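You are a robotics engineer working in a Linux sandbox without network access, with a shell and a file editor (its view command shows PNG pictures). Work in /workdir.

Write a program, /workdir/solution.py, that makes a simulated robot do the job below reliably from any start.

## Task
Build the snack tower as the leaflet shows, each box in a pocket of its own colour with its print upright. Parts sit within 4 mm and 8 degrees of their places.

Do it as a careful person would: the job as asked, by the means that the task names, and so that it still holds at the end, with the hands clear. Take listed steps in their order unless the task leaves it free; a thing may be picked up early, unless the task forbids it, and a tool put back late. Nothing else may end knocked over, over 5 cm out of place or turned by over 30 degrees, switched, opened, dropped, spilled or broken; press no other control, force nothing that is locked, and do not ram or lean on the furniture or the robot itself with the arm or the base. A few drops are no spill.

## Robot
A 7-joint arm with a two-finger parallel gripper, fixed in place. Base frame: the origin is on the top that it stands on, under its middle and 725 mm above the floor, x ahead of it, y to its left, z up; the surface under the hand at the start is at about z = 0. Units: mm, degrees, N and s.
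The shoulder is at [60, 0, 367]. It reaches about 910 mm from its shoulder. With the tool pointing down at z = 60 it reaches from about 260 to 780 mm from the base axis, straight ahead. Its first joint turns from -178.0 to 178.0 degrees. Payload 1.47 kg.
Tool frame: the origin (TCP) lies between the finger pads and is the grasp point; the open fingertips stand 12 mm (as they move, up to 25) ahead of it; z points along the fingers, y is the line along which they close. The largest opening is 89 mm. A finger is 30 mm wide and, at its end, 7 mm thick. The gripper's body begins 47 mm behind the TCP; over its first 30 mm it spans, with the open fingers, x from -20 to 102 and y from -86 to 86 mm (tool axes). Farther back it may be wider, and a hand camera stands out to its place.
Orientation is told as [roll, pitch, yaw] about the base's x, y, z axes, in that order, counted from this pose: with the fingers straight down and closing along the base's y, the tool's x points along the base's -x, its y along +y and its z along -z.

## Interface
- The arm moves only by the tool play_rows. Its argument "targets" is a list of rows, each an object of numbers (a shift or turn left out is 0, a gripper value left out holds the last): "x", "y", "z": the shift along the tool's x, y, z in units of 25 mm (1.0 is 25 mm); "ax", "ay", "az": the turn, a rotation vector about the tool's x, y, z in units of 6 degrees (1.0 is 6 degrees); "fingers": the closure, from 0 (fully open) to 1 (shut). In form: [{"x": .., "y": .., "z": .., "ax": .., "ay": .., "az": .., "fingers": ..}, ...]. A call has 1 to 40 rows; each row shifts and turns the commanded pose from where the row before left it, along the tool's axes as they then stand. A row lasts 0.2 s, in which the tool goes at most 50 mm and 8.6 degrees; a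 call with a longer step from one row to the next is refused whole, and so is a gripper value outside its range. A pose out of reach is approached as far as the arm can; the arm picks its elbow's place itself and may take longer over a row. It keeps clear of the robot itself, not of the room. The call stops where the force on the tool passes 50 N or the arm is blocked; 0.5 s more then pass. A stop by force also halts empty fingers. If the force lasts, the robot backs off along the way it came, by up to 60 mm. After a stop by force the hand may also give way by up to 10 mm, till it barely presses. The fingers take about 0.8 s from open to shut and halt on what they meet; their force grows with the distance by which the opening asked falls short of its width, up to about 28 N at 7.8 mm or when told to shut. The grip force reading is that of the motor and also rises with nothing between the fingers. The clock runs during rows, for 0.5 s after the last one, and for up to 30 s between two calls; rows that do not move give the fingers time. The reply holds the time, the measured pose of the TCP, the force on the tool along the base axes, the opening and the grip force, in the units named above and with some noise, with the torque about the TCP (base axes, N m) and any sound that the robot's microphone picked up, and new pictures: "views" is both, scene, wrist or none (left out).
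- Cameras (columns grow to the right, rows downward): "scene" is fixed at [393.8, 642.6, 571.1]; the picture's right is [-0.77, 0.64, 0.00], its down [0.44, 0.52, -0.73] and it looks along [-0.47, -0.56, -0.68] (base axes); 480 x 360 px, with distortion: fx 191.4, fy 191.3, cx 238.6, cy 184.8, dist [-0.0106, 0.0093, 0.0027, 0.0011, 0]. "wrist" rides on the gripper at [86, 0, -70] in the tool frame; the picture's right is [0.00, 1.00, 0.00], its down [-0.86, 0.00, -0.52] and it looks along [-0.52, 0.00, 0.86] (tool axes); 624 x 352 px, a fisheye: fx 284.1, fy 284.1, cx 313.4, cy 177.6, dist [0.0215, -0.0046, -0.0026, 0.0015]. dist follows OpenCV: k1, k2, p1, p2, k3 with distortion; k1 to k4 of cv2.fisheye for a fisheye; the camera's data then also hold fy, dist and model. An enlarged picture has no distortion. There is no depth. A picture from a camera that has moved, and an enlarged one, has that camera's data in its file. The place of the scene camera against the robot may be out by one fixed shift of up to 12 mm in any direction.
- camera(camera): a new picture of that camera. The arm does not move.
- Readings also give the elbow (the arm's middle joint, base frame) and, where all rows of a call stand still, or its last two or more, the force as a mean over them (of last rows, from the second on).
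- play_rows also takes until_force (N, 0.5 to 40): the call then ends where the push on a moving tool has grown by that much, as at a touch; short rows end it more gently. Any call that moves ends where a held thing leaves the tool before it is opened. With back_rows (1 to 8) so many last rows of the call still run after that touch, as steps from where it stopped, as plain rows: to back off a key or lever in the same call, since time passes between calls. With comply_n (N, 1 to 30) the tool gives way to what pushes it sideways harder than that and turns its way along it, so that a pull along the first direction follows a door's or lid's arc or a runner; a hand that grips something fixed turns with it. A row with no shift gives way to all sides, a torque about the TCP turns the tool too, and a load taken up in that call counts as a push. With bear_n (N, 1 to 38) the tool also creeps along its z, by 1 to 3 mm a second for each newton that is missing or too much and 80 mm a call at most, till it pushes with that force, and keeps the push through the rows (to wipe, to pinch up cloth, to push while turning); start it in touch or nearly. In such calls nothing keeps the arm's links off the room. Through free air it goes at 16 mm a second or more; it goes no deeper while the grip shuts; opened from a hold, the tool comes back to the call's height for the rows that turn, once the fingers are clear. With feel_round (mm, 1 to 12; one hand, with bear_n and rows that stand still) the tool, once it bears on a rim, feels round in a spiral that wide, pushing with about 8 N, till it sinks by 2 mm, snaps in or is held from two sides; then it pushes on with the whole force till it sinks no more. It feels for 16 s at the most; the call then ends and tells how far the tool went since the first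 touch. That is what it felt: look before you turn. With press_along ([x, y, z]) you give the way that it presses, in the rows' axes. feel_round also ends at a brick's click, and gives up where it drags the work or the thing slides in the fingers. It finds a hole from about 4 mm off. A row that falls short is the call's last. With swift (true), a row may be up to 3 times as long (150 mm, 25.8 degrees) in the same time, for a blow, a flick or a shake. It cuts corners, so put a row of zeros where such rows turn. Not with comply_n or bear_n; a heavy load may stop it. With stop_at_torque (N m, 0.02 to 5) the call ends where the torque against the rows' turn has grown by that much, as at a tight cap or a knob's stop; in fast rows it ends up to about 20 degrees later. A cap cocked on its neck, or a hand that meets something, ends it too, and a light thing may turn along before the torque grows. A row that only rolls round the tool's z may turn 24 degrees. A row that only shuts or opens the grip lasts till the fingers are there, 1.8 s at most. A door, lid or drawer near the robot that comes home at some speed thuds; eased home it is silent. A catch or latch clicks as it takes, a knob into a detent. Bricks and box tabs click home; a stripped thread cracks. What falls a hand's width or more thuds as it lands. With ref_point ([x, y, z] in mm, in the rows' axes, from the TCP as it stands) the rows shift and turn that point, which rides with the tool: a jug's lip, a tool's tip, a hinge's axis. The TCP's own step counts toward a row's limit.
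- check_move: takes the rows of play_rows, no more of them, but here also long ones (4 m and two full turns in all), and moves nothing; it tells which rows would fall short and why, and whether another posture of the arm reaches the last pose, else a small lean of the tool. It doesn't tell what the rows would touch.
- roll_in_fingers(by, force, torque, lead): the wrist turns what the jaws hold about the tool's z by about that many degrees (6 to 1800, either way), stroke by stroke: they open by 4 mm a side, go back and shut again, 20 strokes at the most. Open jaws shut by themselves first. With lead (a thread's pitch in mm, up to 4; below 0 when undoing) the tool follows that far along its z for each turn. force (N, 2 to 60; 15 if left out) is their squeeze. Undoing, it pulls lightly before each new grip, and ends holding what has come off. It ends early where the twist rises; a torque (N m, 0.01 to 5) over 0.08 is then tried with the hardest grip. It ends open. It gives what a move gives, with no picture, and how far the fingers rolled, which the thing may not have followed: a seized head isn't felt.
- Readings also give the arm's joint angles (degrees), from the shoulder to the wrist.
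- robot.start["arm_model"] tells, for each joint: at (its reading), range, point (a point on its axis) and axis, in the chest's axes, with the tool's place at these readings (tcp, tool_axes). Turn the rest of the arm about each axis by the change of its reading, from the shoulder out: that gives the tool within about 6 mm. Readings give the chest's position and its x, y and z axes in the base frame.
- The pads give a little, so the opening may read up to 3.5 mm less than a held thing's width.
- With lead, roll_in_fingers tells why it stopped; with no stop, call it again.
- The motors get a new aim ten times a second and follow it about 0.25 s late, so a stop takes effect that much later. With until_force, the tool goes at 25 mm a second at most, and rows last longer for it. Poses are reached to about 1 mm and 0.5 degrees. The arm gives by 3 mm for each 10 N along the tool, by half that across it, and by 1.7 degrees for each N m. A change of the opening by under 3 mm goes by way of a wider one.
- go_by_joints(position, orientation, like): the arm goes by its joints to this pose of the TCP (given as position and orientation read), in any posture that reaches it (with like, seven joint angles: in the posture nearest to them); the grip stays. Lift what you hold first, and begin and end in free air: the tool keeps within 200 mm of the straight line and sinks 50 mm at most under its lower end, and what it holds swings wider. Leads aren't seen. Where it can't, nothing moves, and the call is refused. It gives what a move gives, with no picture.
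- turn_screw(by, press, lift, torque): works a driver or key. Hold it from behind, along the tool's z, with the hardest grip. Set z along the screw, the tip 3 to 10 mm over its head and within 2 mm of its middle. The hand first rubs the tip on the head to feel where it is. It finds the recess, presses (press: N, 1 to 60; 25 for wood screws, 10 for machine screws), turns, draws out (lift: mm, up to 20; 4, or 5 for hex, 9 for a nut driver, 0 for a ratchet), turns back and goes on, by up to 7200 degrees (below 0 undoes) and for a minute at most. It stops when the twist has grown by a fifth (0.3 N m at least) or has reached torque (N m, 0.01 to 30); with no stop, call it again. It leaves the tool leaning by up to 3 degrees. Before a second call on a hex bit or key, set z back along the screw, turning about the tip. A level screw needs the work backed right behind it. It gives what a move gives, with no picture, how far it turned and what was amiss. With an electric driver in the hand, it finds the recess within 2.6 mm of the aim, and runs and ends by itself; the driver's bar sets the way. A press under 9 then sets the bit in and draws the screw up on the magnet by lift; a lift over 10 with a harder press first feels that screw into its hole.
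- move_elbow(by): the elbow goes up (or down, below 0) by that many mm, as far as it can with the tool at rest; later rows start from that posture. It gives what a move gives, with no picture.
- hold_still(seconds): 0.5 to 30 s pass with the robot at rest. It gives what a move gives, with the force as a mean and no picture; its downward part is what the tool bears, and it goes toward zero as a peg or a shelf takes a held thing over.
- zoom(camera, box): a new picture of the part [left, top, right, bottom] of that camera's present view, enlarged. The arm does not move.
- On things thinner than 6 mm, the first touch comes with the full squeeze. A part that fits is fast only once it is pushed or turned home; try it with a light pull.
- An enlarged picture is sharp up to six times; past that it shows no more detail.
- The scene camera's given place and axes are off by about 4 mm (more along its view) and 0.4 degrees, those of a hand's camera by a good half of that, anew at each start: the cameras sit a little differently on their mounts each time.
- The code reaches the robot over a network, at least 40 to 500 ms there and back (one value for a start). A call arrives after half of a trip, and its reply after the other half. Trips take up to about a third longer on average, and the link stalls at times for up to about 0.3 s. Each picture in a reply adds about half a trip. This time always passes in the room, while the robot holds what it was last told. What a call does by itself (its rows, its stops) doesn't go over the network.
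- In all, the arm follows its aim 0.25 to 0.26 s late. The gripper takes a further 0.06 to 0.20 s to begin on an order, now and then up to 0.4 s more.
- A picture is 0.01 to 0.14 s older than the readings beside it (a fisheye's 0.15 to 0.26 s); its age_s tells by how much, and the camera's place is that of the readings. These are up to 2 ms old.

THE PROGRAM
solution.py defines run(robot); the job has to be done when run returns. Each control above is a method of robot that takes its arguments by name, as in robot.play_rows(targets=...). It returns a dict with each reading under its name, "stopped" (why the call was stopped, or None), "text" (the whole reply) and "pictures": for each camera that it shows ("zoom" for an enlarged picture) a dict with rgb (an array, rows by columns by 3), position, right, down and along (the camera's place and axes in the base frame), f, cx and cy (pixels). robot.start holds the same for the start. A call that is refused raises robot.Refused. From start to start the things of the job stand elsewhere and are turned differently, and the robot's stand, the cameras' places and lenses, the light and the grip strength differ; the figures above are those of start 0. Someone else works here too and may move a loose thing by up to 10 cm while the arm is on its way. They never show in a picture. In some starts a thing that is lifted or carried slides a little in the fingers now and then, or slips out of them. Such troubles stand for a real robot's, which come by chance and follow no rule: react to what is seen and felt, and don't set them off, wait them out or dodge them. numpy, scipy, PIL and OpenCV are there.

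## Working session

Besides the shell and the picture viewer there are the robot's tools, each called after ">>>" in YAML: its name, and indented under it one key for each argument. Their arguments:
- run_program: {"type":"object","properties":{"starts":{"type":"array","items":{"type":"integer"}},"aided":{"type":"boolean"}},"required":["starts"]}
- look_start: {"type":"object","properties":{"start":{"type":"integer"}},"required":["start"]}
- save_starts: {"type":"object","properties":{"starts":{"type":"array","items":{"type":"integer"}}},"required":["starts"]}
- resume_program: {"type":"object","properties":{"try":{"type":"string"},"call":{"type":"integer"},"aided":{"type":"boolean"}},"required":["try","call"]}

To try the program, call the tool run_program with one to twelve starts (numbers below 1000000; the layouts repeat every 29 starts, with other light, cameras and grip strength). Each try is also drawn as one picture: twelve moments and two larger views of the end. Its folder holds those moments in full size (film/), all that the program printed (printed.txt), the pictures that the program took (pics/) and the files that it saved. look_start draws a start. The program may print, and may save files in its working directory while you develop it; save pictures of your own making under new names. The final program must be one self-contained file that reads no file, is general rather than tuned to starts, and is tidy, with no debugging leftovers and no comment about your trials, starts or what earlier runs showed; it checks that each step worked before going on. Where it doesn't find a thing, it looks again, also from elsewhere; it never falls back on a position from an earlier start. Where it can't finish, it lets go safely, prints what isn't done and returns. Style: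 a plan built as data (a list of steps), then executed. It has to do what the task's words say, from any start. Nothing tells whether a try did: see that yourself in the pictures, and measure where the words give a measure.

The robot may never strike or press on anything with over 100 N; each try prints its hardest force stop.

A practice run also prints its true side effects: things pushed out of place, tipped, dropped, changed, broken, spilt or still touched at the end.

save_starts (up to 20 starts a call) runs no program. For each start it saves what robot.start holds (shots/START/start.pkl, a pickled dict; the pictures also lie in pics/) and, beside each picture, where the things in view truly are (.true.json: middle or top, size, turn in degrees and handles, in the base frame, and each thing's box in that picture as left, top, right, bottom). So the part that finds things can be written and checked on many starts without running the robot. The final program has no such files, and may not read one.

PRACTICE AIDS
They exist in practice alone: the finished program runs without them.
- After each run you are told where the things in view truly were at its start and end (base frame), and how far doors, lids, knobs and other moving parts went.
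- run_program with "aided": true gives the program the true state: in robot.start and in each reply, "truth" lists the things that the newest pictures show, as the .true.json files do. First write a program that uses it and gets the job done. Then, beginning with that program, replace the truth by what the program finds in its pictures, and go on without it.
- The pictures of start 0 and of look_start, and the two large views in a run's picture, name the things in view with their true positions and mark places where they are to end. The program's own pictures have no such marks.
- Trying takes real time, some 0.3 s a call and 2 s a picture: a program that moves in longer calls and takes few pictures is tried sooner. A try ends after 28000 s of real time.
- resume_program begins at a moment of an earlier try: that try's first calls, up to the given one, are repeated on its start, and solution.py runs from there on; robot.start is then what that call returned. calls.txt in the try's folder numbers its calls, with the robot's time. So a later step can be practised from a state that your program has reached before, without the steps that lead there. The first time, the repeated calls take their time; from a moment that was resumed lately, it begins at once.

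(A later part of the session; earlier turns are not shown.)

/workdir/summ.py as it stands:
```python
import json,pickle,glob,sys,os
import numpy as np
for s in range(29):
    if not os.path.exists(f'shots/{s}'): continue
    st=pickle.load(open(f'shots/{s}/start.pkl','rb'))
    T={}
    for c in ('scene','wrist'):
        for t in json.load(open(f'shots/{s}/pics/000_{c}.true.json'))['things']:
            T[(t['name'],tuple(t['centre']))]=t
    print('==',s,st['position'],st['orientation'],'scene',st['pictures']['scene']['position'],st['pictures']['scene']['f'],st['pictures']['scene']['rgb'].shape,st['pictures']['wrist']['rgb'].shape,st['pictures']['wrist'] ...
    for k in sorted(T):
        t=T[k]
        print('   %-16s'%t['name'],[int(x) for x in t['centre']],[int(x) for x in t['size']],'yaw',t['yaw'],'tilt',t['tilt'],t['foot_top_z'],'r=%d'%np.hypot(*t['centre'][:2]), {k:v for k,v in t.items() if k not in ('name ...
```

```bash
cd /workdir; python3 summ.py > summ.txt; grep -E '^==' summ.txt | cut -c1-140; for n in 'tower base' 'upper tier' 'centre post' 'flower' 'leaflet'; do echo; awk -v n="$n" '/^==/{s=$2} index($0,n){print s,$0}' summ.txt; done; echo; grep 'box' summ.txt | awk '{print $1,$(NF-4),$(NF-3),$(NF-2),$(NF-1)}' | sort | uniq -c
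```

```text
== 0 [315.4, -270.3, 241.4] [0.0, 0.0, 0.0] scene [393.8 642.6 571.1] 191.4 (360, 480, 3) (352, 624, 3) 284.1 [0.2, 0.2, 367.0] 16
== 1 [240.1, -477.0, 247.9] [0.0, 0.0, 0.0] scene [398.1 489.3 572.5] 219.5 (360, 480, 3) (352, 624, 3) 284.1 [-0.0, 0.0, 367.0] 16
== 2 [210.3, -385.4, 273.9] [0.0, 0.0, 0.0] scene [401.8 640.6 731. ] 238.0 (360, 480, 3) (352, 624, 3) 284.1 [0.1, 0.0, 366.9] 16
== 3 [330.2, -198.6, 282.9] [0.0, 0.0, 0.0] scene [ 49.5 492.5 729.1] 222.9 (360, 480, 3) (352, 624, 3) 284.1 [-0.1, 0.1, 367.1] 16
== 4 [113.1, -441.4, 274.9] [0.0, 0.0, 0.0] scene [ 399.1 -643.   728.9] 212.9 (360, 480, 3) (352, 624, 3) 284.1 [-0.0, 0.1, 367.1] 16
== 5 [148.5, -467.2, 305.6] [0.0, 0.0, 0.0] scene [393.4 642.  731.9] 204.7 (360, 480, 3) (352, 624, 3) 284.1 [0.1, -0.1, 366.9] 16
== 6 [396.6, 281.5, 257.8] [0.0, 0.0, 0.0] scene [ 57.1 498.9 568.9] 191.6 (360, 480, 3) (352, 624, 3) 284.1 [0.1, -0.2, 367.0] 16
== 7 [416.6, -201.6, 316.9] [0.0, 0.0, 0.0] scene [ 54.9 492.7 570.2] 185.9 (360, 480, 3) (352, 624, 3) 284.1 [0.1, 0.1, 367.0] 16
== 8 [129.8, -400.5, 342.3] [0.0, 0.0, 0.0] scene [393.  492.5 731.6] 190.5 (360, 480, 3) (352, 624, 3) 284.1 [0.0, 0.1, 366.8] 16
== 9 [167.3, -433.2, 303.1] [0.0, 0.0, 0.0] scene [ 397.8 -645.2  728. ] 209.4 (360, 480, 3) (352, 624, 3) 284.1 [0.1, -0.0, 367.0] 16
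== 10 [364.4, 143.7, 332.0] [0.0, 0.0, 0.0] scene [ 57.2 646.1 569.7] 184.0 (360, 480, 3) (352, 624, 3) 284.1 [-0.0, 0.0, 367.0] 16
== 11 [334.3, 296.6, 242.1] [0.0, 0.0, 0.0] scene [397.7 496.4 567.6] 225.5 (360, 480, 3) (352, 624, 3) 284.1 [-0.1, -0.1, 366.9] 16
== 12 [250.8, 336.6, 269.9] [0.0, 0.0, 0.0] scene [400.6 646.  727.4] 193.6 (360, 480, 3) (352, 624, 3) 284.1 [0.1, -0.0, 367.1] 16
== 13 [163.8, -322.9, 296.7] [0.0, 0.0, 0.0] scene [ 218.3 -645.3  727.8] 232.7 (360, 480, 3) (352, 624, 3) 284.1 [-0.1, -0.1, 367.0] 16
== 14 [515.5, -84.2, 350.6] [0.0, 0.0, 0.0] scene [ 226.6 -493.6  570.5] 211.9 (360, 480, 3) (352, 624, 3) 284.1 [-0.1, -0.1, 366.9] 16
== 15 [450.2, 257.9, 330.9] [0.0, 0.0, -0.1] scene [ 54.6 495.8 568.3] 167.7 (360, 480, 3) (352, 624, 3) 284.1 [-0.1, 0.1, 367.1] 16
== 16 [462.4, 12.6, 271.3] [0.0, 0.0, 0.0] scene [ 55.8 646.4 728.7] 195.8 (360, 480, 3) (352, 624, 3) 284.1 [-0.0, 0.1, 367.1] 16
== 17 [158.8, -399.6, 251.7] [0.0, 0.0, 0.0] scene [403.9 490.3 572. ] 198.9 (360, 480, 3) (352, 624, 3) 284.1 [0.0, 0.0, 367.1] 16
== 18 [454.5, 165.3, 319.0] [0.0, 0.0, 0.0] scene [227.7 646.4 729.9] 174.2 (360, 480, 3) (352, 624, 3) 284.1 [-0.2, -0.1, 367.0] 16
== 19 [457.2, 71.1, 269.0] [0.0, 0.0, 0.0] scene [397.2 497.  727.4] 203.0 (360, 480, 3) (352, 624, 3) 284.1 [-0.1, -0.1, 367.1] 16
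== 20 [499.6, -48.8, 351.5] [0.0, 0.0, 0.0] scene [219.4 494.3 568. ] 167.7 (360, 480, 3) (352, 624, 3) 284.1 [0.1, 0.0, 367.0] 16
== 21 [286.7, -362.9, 310.7] [0.0, 0.0, 0.1] scene [  56.3 -497.2  568.7] 240.1 (360, 480, 3) (352, 624, 3) 284.1 [0.0, 0.0, 366.9] 16
== 22 [51.0, -399.8, 250.1] [0.0, 0.0, 0.0] scene [ 398.5 -496.9  727.3] 229.8 (360, 480, 3) (352, 624, 3) 284.1 [0.0, 0.1, 367.1] 16
== 23 [359.5, -235.4, 290.7] [0.0, 0.0, 0.0] scene [395.5 493.5 729.4] 255.5 (360, 480, 3) (352, 624, 3) 284.1 [-0.1, 0.0, 367.1] 16
== 24 [456.8, 74.3, 282.0] [0.0, 0.0, 0.0] scene [ 50.5 639.2 572.4] 208.1 (360, 480, 3) (352, 624, 3) 284.1 [0.0, -0.0, 366.9] 16
== 25 [112.7, -342.4, 299.3] [0.0, 0.0, 0.0] scene [ 221.  -495.4  567.7] 226.1 (360, 480, 3) (352, 624, 3) 284.1 [0.1, 0.0, 367.2] 16
== 26 [461.2, -40.0, 274.9] [0.0, 0.0, 0.0] scene [ 397.8 -643.7  568.6] 167.7 (360, 480, 3) (352, 624, 3) 284.1 [-0.0, 0.0, 366.9] 16
== 27 [167.2, -387.3, 275.6] [0.0, 0.0, 0.0] scene [ 397.1 -644.9  728.2] 193.7 (360, 480, 3) (352, 624, 3) 284.1 [0.1, -0.2, 366.9] 16
== 28 [462.2, -28.4, 260.6] [0.0, 0.0, 0.0] scene [222.5 496.4 567.6] 167.7 (360, 480, 3) (352, 624, 3) 284.1 [0.0, -0.1, 367.0] 16

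0    tower base       [321, -197, 19] [200, 200, 38] yaw -65.0 tilt 0 [0.0, 38.0] r=376 
1    tower base       [274, -348, 19] [200, 200, 38] yaw -80.0 tilt 0 [0.0, 38.0] r=442 
2    tower base       [308, -320, 19] [200, 200, 38] yaw -90.0 tilt 0 [0.0, 38.0] r=444 
3    tower base       [431, -20, 19] [200, 200, 38] yaw -49.0 tilt 0 [0.0, 38.0] r=431 
4    tower base       [336, -323, 19] [200, 200, 38] yaw -7.0 tilt 0 [0.0, 38.0] r=466 
5    tower base       [323, -280, 19] [200, 200, 38] yaw 79.0 tilt 0 [0.0, 38.0] r=427 
6    tower base       [423, 64, 19] [200, 200, 38] yaw -43.0 tilt 0 [0.0, 38.0] r=427 
7    tower base       [475, 21, 19] [200, 200, 38] yaw -46.0 tilt 0 [0.0, 38.0] r=475 
8    tower base       [305, -375, 19] [200, 200, 38] yaw 92.0 tilt 0 [0.0, 38.0] r=483 
9    tower base       [359, -272, 19] [200, 200, 38] yaw 84.0 tilt 0 [0.0, 38.0] r=450 
10    tower base       [396, 68, 19] [200, 200, 38] yaw 141.0 tilt 0 [0.0, 38.0] r=401 
11    tower base       [337, 371, 19] [200, 200, 38] yaw 4.0 tilt 0 [0.0, 38.0] r=501 
12    tower base       [259, 182, 19] [200, 200, 38] yaw -90.0 tilt 0 [0.0, 38.0] r=316 
13    tower base       [321, -316, 19] [200, 200, 38] yaw 179.0 tilt 0 [0.0, 38.0] r=450 
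14    tower base       [515, -150, 19] [200, 200, 38] yaw -45.0 tilt 0 [0.0, 38.0] r=536 
15    tower base       [417, 348, 19] [200, 200, 38] yaw 95.0 tilt 0 [0.0, 38.0] r=543 
16    tower base       [456, -11, 19] [200, 200, 38] yaw -46.0 tilt 0 [0.0, 38.0] r=456 
17    tower base       [213, -284, 19] [200, 200, 38] yaw -2.0 tilt 0 [0.0, 38.0] r=355 
18    tower base       [308, 80, 19] [200, 200, 38] yaw -90.0 tilt 0 [0.0, 38.0] r=318 
19    tower base       [360, 279, 19] [200, 200, 38] yaw 92.0 tilt 0 [0.0, 38.0] r=455 
20    tower base       [434, 72, 19] [200, 200, 38] yaw -137.0 tilt 0 [0.0, 38.0] r=439 
21    tower base       [320, -311, 19] [200, 200, 38] yaw -85.0 tilt 0 [0.0, 38.0] r=446 
22    tower base       [336, -279, 19] [200, 200, 38] yaw -18.0 tilt 0 [0.0, 38.0] r=436 
23    tower base       [315, -359, 19] [200, 200, 38] yaw 27.0 tilt 0 [0.0, 38.0] r=477 
24    tower base       [444, -9, 19] [200, 200, 38] yaw -45.0 tilt 0 [0.0, 38.0] r=444 
25    tower base       [274, -299, 19] [200, 200, 38] yaw 180.0 tilt 0 [0.0, 38.0] r=405 
26    tower base       [306, -321, 19] [200, 200, 38] yaw -87.0 tilt 0 [0.0, 38.0] r=443 
27    tower base       [356, -283, 19] [200, 200, 38] yaw -158.0 tilt 0 [0.0, 38.0] r=454 
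28    tower base       [314, 96, 19] [200, 200, 38] yaw -89.0 tilt 0 [0.0, 38.0] r=328 

0    upper tier       [372, -530, 37] [150, 150, 58] yaw -97.0 tilt 0 [8.0, 66.0] r=647 
1    upper tier       [430, -749, 37] [150, 150, 58] yaw -123.0 tilt 0 [8.0, 66.0] r=863 
2    upper tier       [334, -784, 37] [150, 150, 58] yaw 61.0 tilt 0 [8.0, 66.0] r=852 
3    upper tier       [801, -299, 37] [150, 150, 58] yaw 126.0 tilt 0 [8.0, 66.0] r=854 
4    upper tier       [401, -715, 37] [150, 150, 58] yaw 134.0 tilt 0 [8.0, 66.0] r=819 
5    upper tier       [438, -618, 37] [150, 150, 58] yaw -64.0 tilt 0 [8.0, 66.0] r=757 
6    upper tier       [697, -198, 37] [150, 150, 58] yaw -135.0 tilt 0 [8.0, 66.0] r=724 
7    upper tier       [769, -283, 37] [150, 150, 58] yaw 63.0 tilt 0 [8.0, 66.0] r=819 
8    upper tier       [400, -759, 37] [150, 150, 58] yaw -74.0 tilt 0 [8.0, 66.0] r=857 
9    upper tier       [330, -727, 37] [150, 150, 58] yaw -21.0 tilt 0 [8.0, 66.0] r=798 
10    upper tier       [712, -233, 37] [150, 150, 58] yaw -123.0 tilt 0 [8.0, 66.0] r=749 
11    upper tier       [722, 338, 37] [150, 150, 58] yaw -1.0 tilt 0 [8.0, 66.0] r=797 
12    upper tier       [440, -206, 37] [150, 150, 58] yaw 59.0 tilt 0 [8.0, 66.0] r=485 
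13    upper tier       [374, -726, 37] [150, 150, 58] yaw -13.0 tilt 0 [8.0, 66.0] r=816 
14    upper tier       [783, -402, 37] [150, 150, 58] yaw 65.0 tilt 0 [8.0, 66.0] r=880 
15    upper tier       [804, 411, 37] [150, 150, 58] yaw 25.0 tilt 0 [8.0, 66.0] r=902 
16    upper tier       [754, -158, 37] [150, 150, 58] yaw -24.0 tilt 0 [8.0, 66.0] r=770 
17    upper tier       [367, -648, 37] [150, 150, 58] yaw 39.0 tilt 0 [8.0, 66.0] r=744 
18    upper tier       [248, -413, 35] [150, 150, 58] yaw -76.0 tilt 5 [-1.0, 71.0] r=481 
19    upper tier       [703, 389, 37] [150, 150, 58] yaw -20.0 tilt 0 [8.0, 66.0] r=803 
20    upper tier       [617, -125, 37] [150, 150, 58] yaw 27.0 tilt 0 [8.0, 66.0] r=629 
21    upper tier       [327, -783, 37] [150, 150, 58] yaw 27.0 tilt 0 [8.0, 66.0] r=848 
22    upper tier       [441, -600, 37] [150, 150, 58] yaw 3.0 tilt 0 [8.0, 66.0] r=744 
23    upper tier       [383, -738, 37] [150, 150, 58] yaw 3.0 tilt 0 [8.0, 66.0] r=831 
24    upper tier       [348, -272, 29] [150, 150, 58] yaw 97.0 tilt 0 [0.0, 58.0] r=441 
25    upper tier       [-140, -359, 37] [150, 150, 58] yaw 150.0 tilt 0 [8.0, 66.0] r=385 
26    upper tier       [369, -757, 37] [150, 150, 58] yaw -148.0 tilt 6 [-3.0, 77.0] r=842 
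27    upper tier       [414, -708, 37] [150, 150, 58] yaw 48.0 tilt 0 [8.0, 66.0] r=820 
28    upper tier       [358, -358, 37] [150, 150, 58] yaw -150.0 tilt 0 [8.0, 66.0] r=506 

0    centre post      [577, 66, 50] [42, 42, 100] yaw -50.0 tilt 0 [0.0, 100.0] r=580 
1    centre post      [354, -70, 58] [42, 42, 100] yaw 79.0 tilt 0 [8.0, 108.0] r=360 
2    centre post      [348, 73, 58] [42, 42, 100] yaw -136.0 tilt 0 [8.0, 108.0] r=355 
3    centre post      [484, 154, 50] [42, 42, 100] yaw -151.0 tilt 0 [0.0, 100.0] r=507 
4    centre post      [133, -307, 50] [42, 42, 100] yaw 103.0 tilt 0 [0.0, 100.0] r=334 
5    centre post      [452, -73, 50] [42, 42, 100] yaw 13.0 tilt 0 [0.0, 100.0] r=457 
6    centre post      [246, 549, 50] [42, 42, 100] yaw -29.0 tilt 0 [0.0, 100.0] r=601 
7    centre post      [24, 265, 50] [42, 42, 100] yaw -4.0 tilt 0 [0.0, 100.0] r=266 
8    centre post      [267, -57, 58] [42, 42, 100] yaw 105.0 tilt 0 [8.0, 108.0] r=273 
9    centre post      [483, -33, 21] [42, 42, 100] yaw 107.0 tilt 90 [-9.0, 51.0] r=484 
10    centre post      [310, 371, 50] [42, 42, 100] yaw 113.0 tilt 0 [0.0, 100.0] r=483 
11    centre post      [-181, 208, 50] [42, 42, 100] yaw 150.0 tilt 0 [0.0, 100.0] r=275 
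12    centre post      [393, 325, 50] [42, 42, 100] yaw -20.0 tilt 0 [0.0, 100.0] r=509 
13    centre post      [471, -147, 33] [42, 42, 100] yaw 81.0 tilt 64 [-9.0, 75.0] r=493 
14    centre post      [195, 255, 50] [42, 42, 100] yaw -35.0 tilt 0 [0.0, 100.0] r=321 
15    centre post      [-104, 357, 50] [42, 42, 100] yaw 49.0 tilt 0 [0.0, 100.0] r=371 
16    centre post      [386, 243, 50] [42, 42, 100] yaw 34.0 tilt 0 [0.0, 100.0] r=456 
17    centre post      [281, 229, 50] [42, 42, 100] yaw -67.0 tilt 0 [0.0, 100.0] r=362 
18    centre post      [514, 596, 50] [42, 42, 100] yaw -31.0 tilt 0 [0.0, 100.0] r=787 
19    centre post      [-161, 487, 50] [42, 42, 100] yaw -65.0 tilt 0 [0.0, 100.0] r=512 
20    centre post      [379, 264, 50] [42, 42, 100] yaw -168.0 tilt 0 [0.0, 100.0] r=461 
21    centre post      [483, -218, 21] [42, 42, 100] yaw -2.0 tilt 90 [-6.0, 49.0] r=529 
22    centre post      [496, 162, 50] [42, 42, 100] yaw 74.0 tilt 0 [0.0, 100.0] r=521 
23    centre post      [530, 95, 50] [42, 42, 100] yaw -136.0 tilt 0 [0.0, 100.0] r=538 
24    centre post      [475, 162, 50] [42, 42, 100] yaw 153.0 tilt 0 [0.0, 100.0] r=501 
25    centre post      [764, -249, 50] [42, 42, 100] yaw 95.0 tilt 0 [0.0, 100.0] r=803 
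26    centre post      [370, -146, 58] [42, 42, 100] yaw -56.0 tilt 0 [8.0, 108.0] r=397 
27    centre post      [313, -113, 50] [42, 42, 100] yaw 167.0 tilt 0 [0.0, 100.0] r=332 
28    centre post      [237, 323, 58] [42, 42, 100] yaw 39.0 tilt 0 [8.0, 108.0] r=400 

0    flower topper    [289, -710, 35] [58, 52, 70] yaw -88.0 tilt 0 [0.0, 70.0] r=766 
1    flower topper    [114, -554, 35] [58, 52, 70] yaw 137.0 tilt 0 [0.0, 70.0] r=565 
2    flower topper    [249, -467, 35] [58, 52, 70] yaw 102.0 tilt 0 [0.0, 70.0] r=529 
3    flower topper    [657, -371, 43] [58, 52, 70] yaw 142.0 tilt 0 [8.0, 78.0] r=754 
4    flower topper    [452, -501, 35] [58, 52, 70] yaw -178.0 tilt 0 [0.0, 70.0] r=674 
5    flower topper    [158, -727, 35] [58, 52, 70] yaw -112.0 tilt 0 [0.0, 70.0] r=743 
6    flower topper    [502, -145, 43] [58, 52, 70] yaw 93.0 tilt 0 [8.0, 78.0] r=522 
7    flower topper    [319, -200, 35] [58, 52, 70] yaw -110.0 tilt 0 [0.0, 70.0] r=376 
8    flower topper    [91, -434, 35] [58, 52, 70] yaw -48.0 tilt 0 [0.0, 70.0] r=443 
9    flower topper    [447, -429, 35] [58, 52, 70] yaw 86.0 tilt 0 [0.0, 70.0] r=619 
10    flower topper    [542, -356, 14] [58, 52, 70] yaw -47.0 tilt 70 [-22.0, 51.0] r=648 
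11    flower topper    [540, 308, 43] [58, 52, 70] yaw -30.0 tilt 0 [8.0, 78.0] r=621 
12    flower topper    [325, 30, 35] [58, 52, 70] yaw -60.0 tilt 0 [0.0, 70.0] r=326 
13    flower topper    [69, -411, 35] [58, 52, 70] yaw 170.0 tilt 0 [0.0, 70.0] r=416 
14    flower topper    [567, -554, 35] [58, 52, 70] yaw 61.0 tilt 0 [0.0, 70.0] r=792 
15    flower topper    [655, 299, 43] [58, 52, 70] yaw 51.0 tilt 0 [8.0, 78.0] r=720 
16    flower topper    [264, -183, 35] [58, 52, 70] yaw 75.0 tilt 0 [0.0, 70.0] r=321 
17    flower topper    [363, -452, 43] [58, 52, 70] yaw -42.0 tilt 0 [8.0, 78.0] r=579 
18    flower topper    [232, -253, 43] [58, 52, 70] yaw -132.0 tilt 0 [8.0, 78.0] r=343 
19    flower topper    [570, 206, 43] [58, 52, 70] yaw -169.0 tilt 0 [8.0, 78.0] r=606 
20    flower topper    [324, -44, 35] [58, 52, 70] yaw 164.0 tilt 0 [0.0, 70.0] r=326 
21    flower topper    [423, -523, 43] [58, 52, 70] yaw -24.0 tilt 0 [8.0, 78.0] r=672 
22    flower topper    [81, -553, 35] [58, 52, 70] yaw 37.0 tilt 0 [0.0, 70.0] r=558 
23    flower topper    [227, -749, 43] [58, 52, 70] yaw -113.0 tilt 0 [8.0, 78.0] r=782 
24    flower topper    [588, -71, 35] [58, 52, 70] yaw -142.0 tilt 0 [0.0, 70.0] r=592 
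25    flower topper    [128, -221, 35] [58, 52, 70] yaw 2.0 tilt 0 [0.0, 70.0] r=255 
26    flower topper    [101, -592, 35] [58, 52, 70] yaw -31.0 tilt 0 [0.0, 70.0] r=600 
27    flower topper    [470, -476, 24] [58, 52, 70] yaw -152.0 tilt 61 [-22.0, 71.0] r=668 
28    flower topper    [278, -114, 43] [58, 52, 70] yaw -73.0 tilt 0 [8.0, 78.0] r=300 

6    snack tower leaflet [567, 270, 133] [420, 193, 265] yaw -43.0 tilt 0 [0.0, 265.0] r=628 

     66 blue tilt 0 [0.0, 80.0]
     38 blue tilt 0 [8.0, 88.0]
      1 blue tilt 83 [0.0, 31.0]
      8 blue tilt 90 [0.0, 18.0]
      1 blue tilt 90 [0.0, 21.0]
      2 blue tilt 90 [0.0, 40.0]
     75 green tilt 0 [0.0, 56.0]
     22 green tilt 0 [8.0, 64.0]
     15 green tilt 90 [0.0, 18.0]
      3 green tilt 90 [0.0, 36.0]
     51 red tilt 0 [0.0, 80.0]
     40 red tilt 0 [8.0, 88.0]
      1 red tilt 81 [0.0, 30.0]
      1 red tilt 83 [0.0, 31.0]
     18 red tilt 90 [0.0, 18.0]
      5 red tilt 90 [0.0, 40.0]
```

```bash
cd /workdir; mkdir -p dev; cat > dev/motion0.py <<'E'
import numpy as np, cv2, json
from scipy.spatial.transform import Rotation as Rot
R0=np.diag([-1.,1,-1])
def rpy2R(o): return Rot.from_euler('xyz',o,degrees=True).as_matrix()@R0
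def R2rpy(R): return Rot.from_matrix(R@R0).as_euler('xyz',degrees=True)
class Arm:
    def __init__(s,robot):
        s.r=robot; s.take(robot.start)
    def take(s,rep):
        s.rep=rep; s.p=np.array(rep['position'],float); s.R=rpy2R(rep['orientation']); return rep
    def rows(s,p,R,step=45,ang=8,p0=None,R0_=None):
        p0=s.p if p0 is None else p0; Ra=s.R if R0_ is None else R0_
        rv=Rot.from_matrix(Ra.T@R).as_rotvec()
        n=max(1,int(np.ceil(max(np.linalg.norm(p-p0)/step,np.degrees(np.linalg.norm(rv))/ang))))
        out=[]
        for i in range(n):
            Ri=Ra@Rot.from_rotvec(rv*i/n).as_matrix()
            d=Ri.T@(p-p0)/n/25; a=np.degrees(rv)/n/6
            out.append(dict(x=d[0],y=d[1],z=d[2],ax=a[0],ay=a[1],az=a[2]))
        return [{k:float(v) for k,v in r.items()} for r in out]
    def go(s,p,R,**k):
        rows=s.rows(np.array(p,float),R)
        while rows:
            s.take(s.r.play_rows(targets=rows[:40],**k)); rows=rows[40:]
        return s.rep
E
cat dev/motion0.py > solution.py; cat >> solution.py <<'E'
def run(robot):
    a=Arm(robot)
    print(robot.start.keys())
    r=a.go([330,-200,260],rpy2R([0,-35,-15]),views='wrist'); print(r['text'])
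    r=robot.zoom(camera='wrist',box=[156,40,468,216]); print(r['text']); print({k:(v if k!='rgb' else v.shape) for k,v in r['pictures']['zoom'].items()})
    r=a.go([330,-130,330],rpy2R([0,-20,-20]),views='wrist'); print(r['text'])
    r=robot.zoom(camera='wrist',box=[156,40,468,216]); print(r['text'])
    r=a.go([380,-197,200],rpy2R([0,15,0]),views='wrist'); print(r['text'])
    r=robot.zoom(camera='wrist',box=[200,60,426,286]); print(r['text']); print({k:(v if k!='rgb' else v.shape) for k,v in r['pictures']['zoom'].items()})
    print(r.get('truth'))
    r=robot.zoom(camera='scene',box=[0,100,240,320]); print(r['text']); print({k:(v if k!='rgb' else v.shape) for k,v in r['pictures']['zoom'].items()})
E
```

```text
(no output)
```

>>> run_program:
  starts: [0]
  aided: true

```text
start 0: the program ran to its end; ended at 6 s after 7 calls; force stops 0; side effects: none; picture: runs/004_start0/film.png
truly, at the start (base frame, mm): tower base middle [321.0, -197.0, 19.0], turned -65.0 degrees; centre post middle [577.0, 66.0, 50.0], turned -50.0 degrees; red wafer box middle [253.0, 309.0, 20.0], turned 69.0 degrees; blue wafer box middle [486.0, 109.0, 40.0], turned 35.0 degrees; red wafer box middle [316.0, -14.0, 48.0], turned 134.0 degrees; blue wafer box middle [570.0, 225.0, 40.0], turned -110.0 degrees; red wafer box middle [135.0, -289.0, 40.0], turned 66.0 degrees; blue wafer box middle [453.0, 211.0, 40.0], turned -92.0 degrees; red wafer box middle [323.0, 58.0, 48.0], turned -162.0 degrees; blue wafer box middle [209.0, 144.0, 48.0], turned -45.0 degrees; green mint box middle [150.0, -579.0, 9.0], turned 39.0 degrees; green mint box middle [262.0, -495.0, 36.0], turned -15.0 degrees; green mint box middle [74.0, -558.0, 28.0], turned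 -125.0 degrees; green mint box middle [434.0, -421.0, 36.0], turned 88.0 degrees; upper tier middle [372.0, -530.0, 37.0], turned -97.0 degrees; flower topper middle [289.0, -710.0, 35.0], turned -88.0 degrees
truly, at the end (base frame, mm): tower base middle [321.0, -197.0, 19.0], turned -65.0 degrees; centre post middle [577.0, 66.0, 50.0], turned -50.0 degrees; red wafer box middle [253.0, 309.0, 20.0], turned 69.0 degrees; blue wafer box middle [486.0, 109.0, 40.0], turned 35.0 degrees; red wafer box middle [316.0, -14.0, 48.0], turned 134.0 degrees; blue wafer box middle [570.0, 225.0, 40.0], turned -110.0 degrees; red wafer box middle [135.0, -289.0, 40.0], turned 66.0 degrees; blue wafer box middle [453.0, 211.0, 40.0], turned -92.0 degrees; red wafer box middle [323.0, 58.0, 48.0], turned -162.0 degrees; blue wafer box middle [209.0, 144.0, 48.0], turned -45.0 degrees; green mint box middle [150.0, -579.0, 9.0], turned 39.0 degrees; green mint box middle [262.0, -495.0, 36.0], turned -15.0 degrees; green mint box middle [74.0, -558.0, 28.0], turned -125.0 degrees; green mint box middle [434.0, -421.0, 36.0], turned 88.0 degrees; upper tier middle [372.0, -530.0, 37.0], turned -97.0 degrees; flower topper middle [289.0, -710.0, 35.0], turned -88.0 degrees
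[321.0, -197.0, 19.0], 'size': [200.0, 200.0, 38.0], 'yaw': -65.0, 'tilt': 0, 'foot_top_z': [0.0, 38.0]}, {'name': 'centre post', 'centre': [577.0, 66.0, 50.0], 'size': [42.0, 42.0, 100.0], 'yaw': -50.0, 'tilt': 0, 'foot_top_z': [0.0, 100.0]}, {'name': 'red wafer box', 'centre': [253.0, 309.0, 20.0], 'size': [40.0, 18.0, 80.0], 'yaw': 69.0, 'tilt': 90, 'foot_top_z': [0.0, 40.0]}, {'name': 'blue wafer box', 'centre': [486.0, 109.0, 40.0], 'size': [40.0, 18.0, 80.0], 'yaw': 35.0, 'tilt': 0, 'foot_top_z': [0.0, 80.0]}, {'name': 'red wafer box', 'centre': [316.0, -14.0, 48.0], 'size': [40.0, 18.0, 80.0], 'yaw': 134.0, 'tilt': 0, 'foot_top_z': [8.0, 88.0]}, {'name': 'blue wafer box', 'centre': [570.0, 225.0, 40.0], 'size': [40.0, 18.0, 80.0], 'yaw': -110.0, 'tilt': 0, 'foot_top_z': [0.0, 80.0]}, {'name': 'red wafer box', 'centre': [135.0, -289.0, 40.0], 'size': [40.0, 18.0, 80.0], 'yaw': 66.0, 'tilt': 0, 'foot_top_z': [0.0, 80.0]}, {'name': 'blue wafer box', 'centre': [453.0, 211.0, 40.0], 'size': [40.0, 18.0, 80.0], 'yaw': -92.0, 'tilt': 0, 'foot_top_z': [0.0, 80.0]}, {'name': 'red wafer box', 'centre': [323.0, 58.0, 48.0], 'size': [40.0, 18.0, 80.0], 'yaw': -162.0, 'tilt': 0, 'foot_top_z': [8.0, 88.0]}, {'name': 'blue wafer box', 'centre': [209.0, 144.0, 48.0], 'size': [40.0, 18.0, 80.0], 'yaw': -45.0, 'tilt': 0, 'foot_top_z': [8.0, 88.0]}, {'name': 'green mint box', 'centre': [150.0, -579.0, 9.0], 'size': [36.0, 18.0, 56.0], 'yaw': 39.0, 'tilt': 90, 'foot_top_z': [0.0, 18.0]}, {'name': 'green mint box', 'centre': [262.0, -495.0, 36.0], 'size': [36.0, 18.0, 56.0], 'yaw': -15.0, 'tilt': 0, 'foot_top_z': [8.0, 64.0]}, {'name': 'green mint box', 'centre': [74.0, -558.0, 28.0], 'size': [36.0, 18.0, 56.0], 'yaw': -125.0, 'tilt': 0, 'foot_top_z': [0.0, 56.0]}, {'name': 'green mint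 box', 'centre': [434.0, -421.0, 36.0], 'size': [36.0, 18.0, 56.0], 'yaw': 88.0, 'tilt': 0, 'foot_top_z': [8.0, 64.0]}, {'name': 'upper tier', 'centre': [372.0, -530.0, 37.0], 'size': [150.0, 150.0, 58.0], 'yaw': -97.0, 'tilt': 0, 'foot_top_z': [8.0, 66.0]}, {'name': 'flower topper', 'centre': [289.0, -710.0, 35.0], 'size': [58.0, 52.0, 70.0], 'yaw': -88.0, 'tilt': 0, 'foot_top_z': [0.0, 70.0]}]
1.62 times; it has an f, cx and cy of its own
{'position': array([393.8, 642.6, 571.1]), 'right': array([-0.7656,  0.6433,  0.    ]), 'down': array([ 0.4376,  0.5208, -0.733 ]), 'along': array([-0.4715, -0.5612, -0.6802]), 'f': 311.0, 'cx': 406.2, 'cy': 139.2, 'age_s': 0.087, 'rgb': (358, 480, 3)}
```

```bash
cd /workdir; ls -R runs/004_start0; cut -c1-400 runs/004_start0/printed.txt; cat runs/004_start0/calls.txt | cut -c1-200
```

```text
runs/004_start0:
calls.txt
film
film.png
pics
printed.txt
solution.py

runs/004_start0/film:
00_0s.png
01_0s.png
02_0s.png
03_5s.png
04_5s.png
05_5s.png
06_5s.png
07_5s.png
08_5s.png
09_6s.png
10_6s.png
11_6s.png

runs/004_start0/pics:
000_scene.json
000_scene.png
000_wrist.json
000_wrist.png
001_wrist.json
001_wrist.png
002_zoom.json
002_zoom.png
003_wrist.json
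003_wrist.png
004_zoom.json
004_zoom.png
005_wrist.json
005_wrist.png
007_zoom.json
007_zoom.png
008_zoom.json
008_zoom.png
dict_keys(['stopped', 'text', 'clock', 'position', 'orientation', 'force', 'wrist_torque', 'width', 'gripper_force', 'joint angles', 'elbow', 'chest position', 'chest axes', 'truth', 'pictures', 'arm_model'])
clock: 1.6
position: [329.5, -200.6, 259.7]
orientation: [-0.1, -35.2, -15.1]
force: [-0.5, 0.2, -0.6]
wrist_torque: [-0.05, -0.01, 0.0]
width: 88.7
gripper_force: 0.1
joint angles: [-33.0, -40.0, -4.9, 174.9, 39.1, 15.3, 122.1]
elbow: [-65.3, 74.8, 627.9]
joints allow a turn about the tool's z of: [70.0, -360.0]
chest position: [0.2, 0.2, 367.0]
chest axes: [[1.0, 0.0, 0.0], [0.0, 1.0, 0.0], [0.0, 0.0, 1.0]]
1.65 times; it has an f, cx and cy of its own
{'position': array([ 222.5, -171.5,  266.9]), 'right': array([ 2.592e-01,  9.658e-01, -5.000e-04]), 'down': array([ 0.3873, -0.1035,  0.9162]), 'along': array([ 0.8848, -0.2376, -0.4009]), 'f': 469.4, 'cx': 315.3, 'cy': 414.3, 'age_s': 0.182, 'rgb': (624, 624, 3)}
clock: 3.0
position: [329.8, -130.1, 330.4]
orientation: [0.0, -20.0, -19.8]
force: [0.6, 0.7, -0.2]
wrist_torque: [0.01, 0.04, -0.02]
width: 88.7
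gripper_force: 0.0
joint angles: [-47.1, -55.6, 18.1, 162.9, 24.7, 53.6, 154.0]
elbow: [-71.2, 166.3, 572.2]
joints allow a turn about the tool's z of: [0.0, -360.0]
chest position: [0.2, 0.2, 367.0]
chest axes: [[1.0, 0.0, 0.0], [0.0, 1.0, 0.0], [0.0, 0.0, 1.0]]
1.65 times; it has an f, cx and cy of its own
clock: 5.2
position: [380.5, -197.6, 200.1]
orientation: [0.3, 15.1, 0.1]
force: [0.3, -0.1, -0.9]
wrist_torque: [-0.03, 0.01, -0.03]
width: 88.7
gripper_force: 0.0
joint angles: [-59.4, 4.2, 31.5, 133.7, -10.7, 56.8, 159.2]
elbow: [116.1, -43.0, 658.4]
joints allow a turn about the tool's z of: [10.0, -330.0]
chest position: [0.2, 0.2, 367.0]
chest axes: [[1.0, 0.0, 0.0], [0.0, 1.0, 0.0], [0.0, 0.0, 1.0]]
2.47 times; it has an f, cx and cy of its own
{'position': array([ 315.5, -197.6,  289.7]), 'right': array([-6.0e-04,  1.0e+00,  4.9e-03]), 'down': array([ 9.609e-01, -7.000e-04,  2.769e-01]), 'along': array([ 0.2769,  0.0049, -0.9609]), 'f': 701.7, 'cx': 313.1, 'cy': 325.9, 'age_s': 0.192, 'rgb': (624, 624, 3)}
[{'name': 'tower base', 'centre': [321.0, -197.0, 19.0], 'size': [200.0, 200.0, 38.0], 'yaw': -65.0, 'tilt': 0, 'foot_top_z': [0.0, 38.0]}, {'name': 'centre post', 'centre': [577.0, 66.0, 50.0], 'size': [42.0, 42.0, 100.0], 'yaw': -50.0, 'tilt': 0, 'foot_top_z': [0.0, 100.0]}, {'name': 'red wafer box', 'centre': [253.0, 309.0, 20.0], 'size': [40.0, 18.0, 80.0], 'yaw': 69.0, 'tilt': 90, 'foot_top_z
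1.62 times; it has an f, cx and cy of its own
{'position': array([393.8, 642.6, 571.1]), 'right': array([-0.7656,  0.6433,  0.    ]), 'down': array([ 0.4376,  0.5208, -0.733 ]), 'along': array([-0.4715, -0.5612, -0.6802]), 'f': 311.0, 'cx': 406.2, 'cy': 139.2, 'age_s': 0.087, 'rgb': (358, 480, 3)}
1 1.6 s play_rows
2 1.8 s zoom
3 3.0 s play_rows
4 3.2 s zoom
5 5.2 s play_rows
6 5.4 s zoom
7 5.5 s zoom
```

View /workdir/runs/004_start0/film.png

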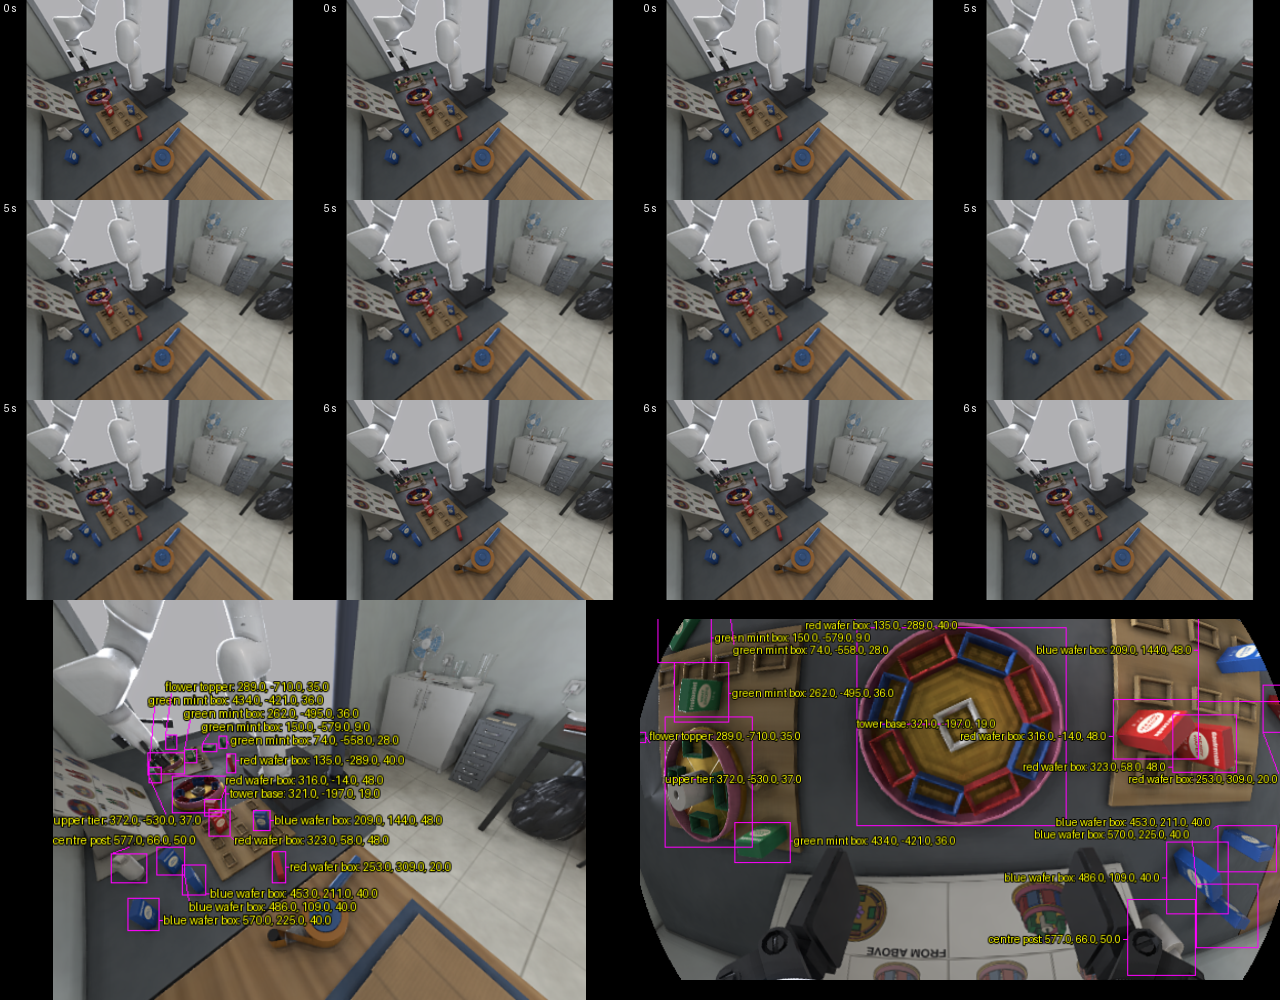

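```bash
cd /workdir; cat > dev/mont.py <<'E'
import sys,cv2,numpy as np
# usage: mont.py out cols scale rot files...
out,cols,sc,rot=sys.argv[1],int(sys.argv[2]),float(sys.argv[3]),int(sys.argv[4])
ims=[]
for f in sys.argv[5:]:
    im=cv2.imread(f)
    if rot: im=im[::-1,::-1]
    im=cv2.resize(im,None,fx=sc,fy=sc,interpolation=cv2.INTER_AREA if sc<1 else cv2.INTER_CUBIC)
    cv2.putText(im,f.split('/')[-1][:-4],(3,14),0,0.45,(0,255,255),1)
    ims.append(im)
h=max(i.shape[0] for i in ims); w=max(i.shape[1] for i in ims)
rows=-(-len(ims)//cols)
M=np.zeros((rows*h,cols*w,3),np.uint8)
for k,i in enumerate(ims):
    M[k//cols*h:k//cols*h+i.shape[0],k%cols*w:k%cols*w+i.shape[1]]=i
cv2.imwrite(out,M)
E
P=runs/004_start0/pics; python3 dev/mont.py /tmp/m.png 2 1 1 $P/001_wrist.png $P/002_zoom.png $P/004_zoom.png $P/007_zoom.png
```

```text
(no output)
```

View /tmp/m.png

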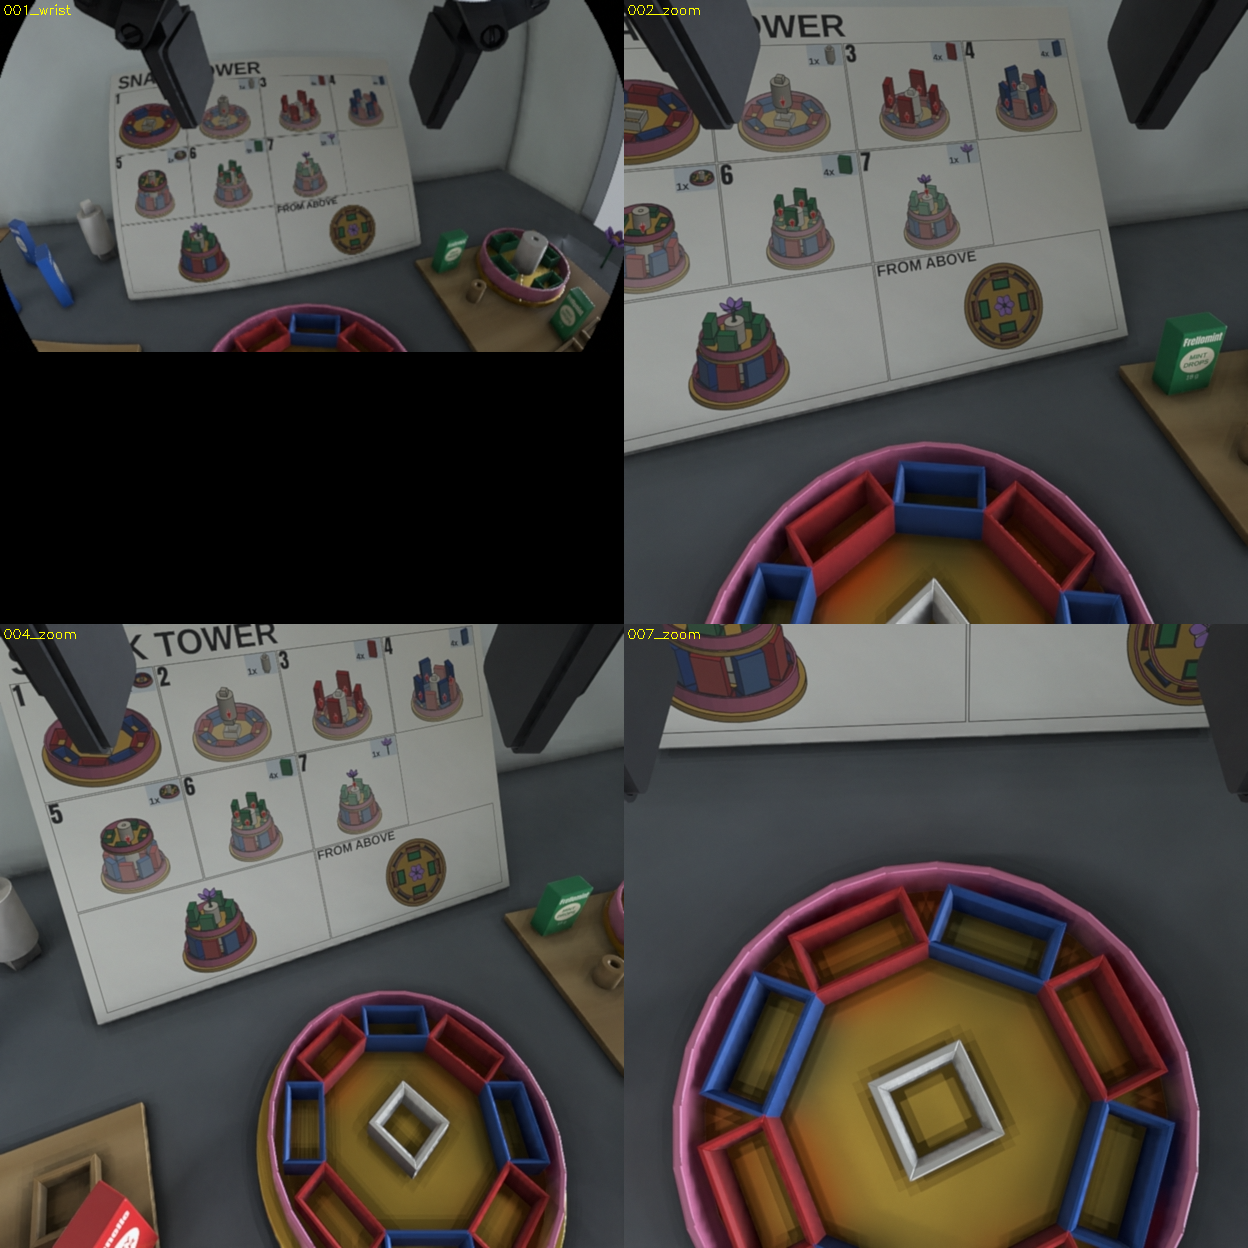

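```bash
cd /workdir; cat >> dev/motion0.py <<'E'
CAM_P=np.array([86.,0,-70]); _a=np.radians(31.15)
CAM_R=np.array([[0,1,0],[-np.cos(_a),0,-np.sin(_a)],[-np.sin(_a),0,np.cos(_a)]]).T
def look_pose(t,az,el,dist):
    # camera looks at t, heading az (deg), depression el (deg)
    R=Rot.from_euler('z',az,degrees=True).as_matrix()@Rot.from_euler('y',el-(90-31.15),degrees=True).as_matrix()@R0
    along=R@CAM_R[:,2]
    c=np.array(t,float)-along*dist
    return c-R@CAM_P,R
def fproj(pic,P):
    d=np.array(P,float)-pic['position']; x,y,z=d@pic['right'],d@pic['down'],d@pic['along']
    r=np.hypot(x,y)+1e-9; th=np.arctan2(r,z); k=[0.0215,-0.0046,-0.0026,0.0015]
    td=th*(1+k[0]*th**2+k[1]*th**4+k[2]*th**6+k[3]*th**8)
    return 313.4+284.1*td*x/r,177.6+284.1*td*y/r
def shot(a,t,az,el,dist,half):
    p,R=look_pose(t,az,el,dist)
    up=a.p.copy(); up[2]=max(a.p[2],p[2],200)
    a.go(up,a.R); a.go([p[0],p[1],up[2]],R); a.go(p,R)
    print(t,az,el,'err',np.round(a.p-p,1),a.rep['stopped'],a.rep['joint angles'])
    h=284.1*half/dist
    return a.r.zoom(camera='wrist',box=[313.4-h,177.6-h,313.4+h,177.6+h])
E
cat dev/motion0.py > solution.py; cat >> solution.py <<'E'
def run(robot):
    a=Arm(robot)
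    r=a.go([330,-200,260],rpy2R([0,-35,-15]))
    for b in ([330,235,460,325],[220,235,350,325],[390,220,520,310],[330,150,470,235],[230,150,370,235],[330,65,470,150],[220,65,360,150]):
        robot.zoom(camera='wrist',box=b)
    shot(a,[577,66,50],20,35,260,70)
    shot(a,[577,66,80],20,75,220,50)
    shot(a,[372,-530,37],-50,30,300,90)
    shot(a,[372,-530,37],-50,85,280,90)
    shot(a,[289,-710,35],-60,30,250,50)
    shot(a,[289,-710,35],-60,70,250,50)
    shot(a,[150,-579,9],-70,80,230,50)
    shot(a,[135,-289,40],-30,55,250,60)
    shot(a,[453,211,40],0,45,250,60)
    shot(a,[453,211,40],150,75,250,60)
    shot(a,[253,309,20],70,70,250,60)
    shot(a,[321,-197,19],-20,40,300,110)
E
```

```text
(no output)
```

>>> run_program:
  starts: [0]

```text
start 0: the program ran to its end; ended at 49 s after 56 calls; force stops 0; side effects: none; picture: runs/005_start0/film.png
truly, at the start (base frame, mm): tower base middle [321.0, -197.0, 19.0], turned -65.0 degrees; centre post middle [577.0, 66.0, 50.0], turned -50.0 degrees; red wafer box middle [253.0, 309.0, 20.0], turned 69.0 degrees; blue wafer box middle [486.0, 109.0, 40.0], turned 35.0 degrees; red wafer box middle [316.0, -14.0, 48.0], turned 134.0 degrees; blue wafer box middle [570.0, 225.0, 40.0], turned -110.0 degrees; red wafer box middle [135.0, -289.0, 40.0], turned 66.0 degrees; blue wafer box middle [453.0, 211.0, 40.0], turned -92.0 degrees; red wafer box middle [323.0, 58.0, 48.0], turned -162.0 degrees; blue wafer box middle [209.0, 144.0, 48.0], turned -45.0 degrees; green mint box middle [150.0, -579.0, 9.0], turned 39.0 degrees; green mint box middle [262.0, -495.0, 36.0], turned -15.0 degrees; green mint box middle [74.0, -558.0, 28.0], turned -125.0 degrees; green mint box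 middle [434.0, -421.0, 36.0], turned 88.0 degrees; upper tier middle [372.0, -530.0, 37.0], turned -97.0 degrees; flower topper middle [289.0, -710.0, 35.0], turned -88.0 degrees
truly, at the end (base frame, mm): tower base middle [321.0, -197.0, 19.0], turned -65.0 degrees; centre post middle [577.0, 66.0, 50.0], turned -50.0 degrees; red wafer box middle [253.0, 309.0, 20.0], turned 69.0 degrees; blue wafer box middle [486.0, 109.0, 40.0], turned 35.0 degrees; red wafer box middle [316.0, -14.0, 48.0], turned 134.0 degrees; blue wafer box middle [570.0, 225.0, 40.0], turned -110.0 degrees; red wafer box middle [135.0, -289.0, 40.0], turned 66.0 degrees; blue wafer box middle [453.0, 211.0, 40.0], turned -92.0 degrees; red wafer box middle [323.0, 58.0, 48.0], turned -162.0 degrees; blue wafer box middle [209.0, 144.0, 48.0], turned -45.0 degrees; green mint box middle [150.0, -579.0, 9.0], turned 39.0 degrees; green mint box middle [262.0, -495.0, 36.0], turned -15.0 degrees; green mint box middle [74.0, -558.0, 28.0], turned -125.0 degrees; green mint box middle [434.0, -421.0, 36.0], turned 88.0 degrees; upper tier middle [372.0, -530.0, 37.0], turned -97.0 degrees; flower topper middle [289.0, -710.0, 35.0], turned -88.0 degrees
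[577, 66, 50] 20 35 err [-0.4  0.5 -1.3] None [-10.4, 1.9, 21.2, 152.6, 59.4, 3.9, 111.6]
[577, 66, 80] 20 75 err [0.5 0.2 0.3] None [-2.4, 31.9, 13.9, 93.4, -10.7, 72.0, 175.1]
[372, -530, 37] -50 30 err [-0.6  0.3  0.3] None [73.3, -13.8, -129.7, 147.9, 46.9, -8.1, 122.3]
[372, -530, 37] -50 85 err [-9.4 11.  -0.5] None [120.2, -69.4, -172.7, 25.2, -9.3, 106.8, 173.1]
[289, -710, 35] -60 30 err [ 0.7 -0.5  0.7] None [88.7, -37.2, -163.5, 112.5, -4.5, 4.1, 164.2]
[289, -710, 35] -60 70 err [-10.3  18.7  14.8] None [105.0, -70.5, -170.0, 27.2, -9.9, 84.7, 169.6]
[150, -579, 9] -70 80 err [ 0.1  0.5 -0.4] None [94.9, -58.4, -169.4, 58.2, -12.1, 85.5, 175.3]
[135, -289, 40] -30 55 err [-0.7 -0.3  0.8] None [67.7, 30.8, -147.6, 168.9, 30.3, 39.9, 102.8]
[453, 211, 40] 0 45 err [-233.1 -383.5   31.4] None [89.7, 66.2, -148.6, 180.7, 37.4, 64.1, 111.0]
[453, 211, 40] 150 75 err [-311.1 -382.7   10.5] None [89.7, 66.2, -148.6, 180.7, 37.4, 64.1, 111.0]
[253, 309, 20] 70 70 err [-104.7 -467.7   31.2] None [89.7, 66.2, -148.6, 180.7, 37.4, 64.1, 111.0]
[321, -197, 19] -20 40 err [-59.5 -18.5  27.4] None [89.7, 66.2, -148.6, 180.7, 37.4, 64.1, 111.0]
```

```bash
cd /workdir; P=runs/005_start0/pics; ls $P | grep png | tr '\n' ' '; F=($(ls $P/*zoom.png)); python3 dev/mont.py /tmp/m.png 3 0.8 1 ${F[@]:0:7}; python3 dev/mont.py /tmp/m2.png 3 0.8 1 ${F[@]:7:8}
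```

```text
000_scene.png 000_wrist.png 002_zoom.png 003_zoom.png 004_zoom.png 005_zoom.png 006_zoom.png 007_zoom.png 008_zoom.png 013_zoom.png 017_zoom.png 023_zoom.png 027_zoom.png 032_zoom.png 037_zoom.png 041_zoom.png 046_zoom.png 051_zoom.png 055_zoom.png 060_zoom.png 064_zoom.png 
```

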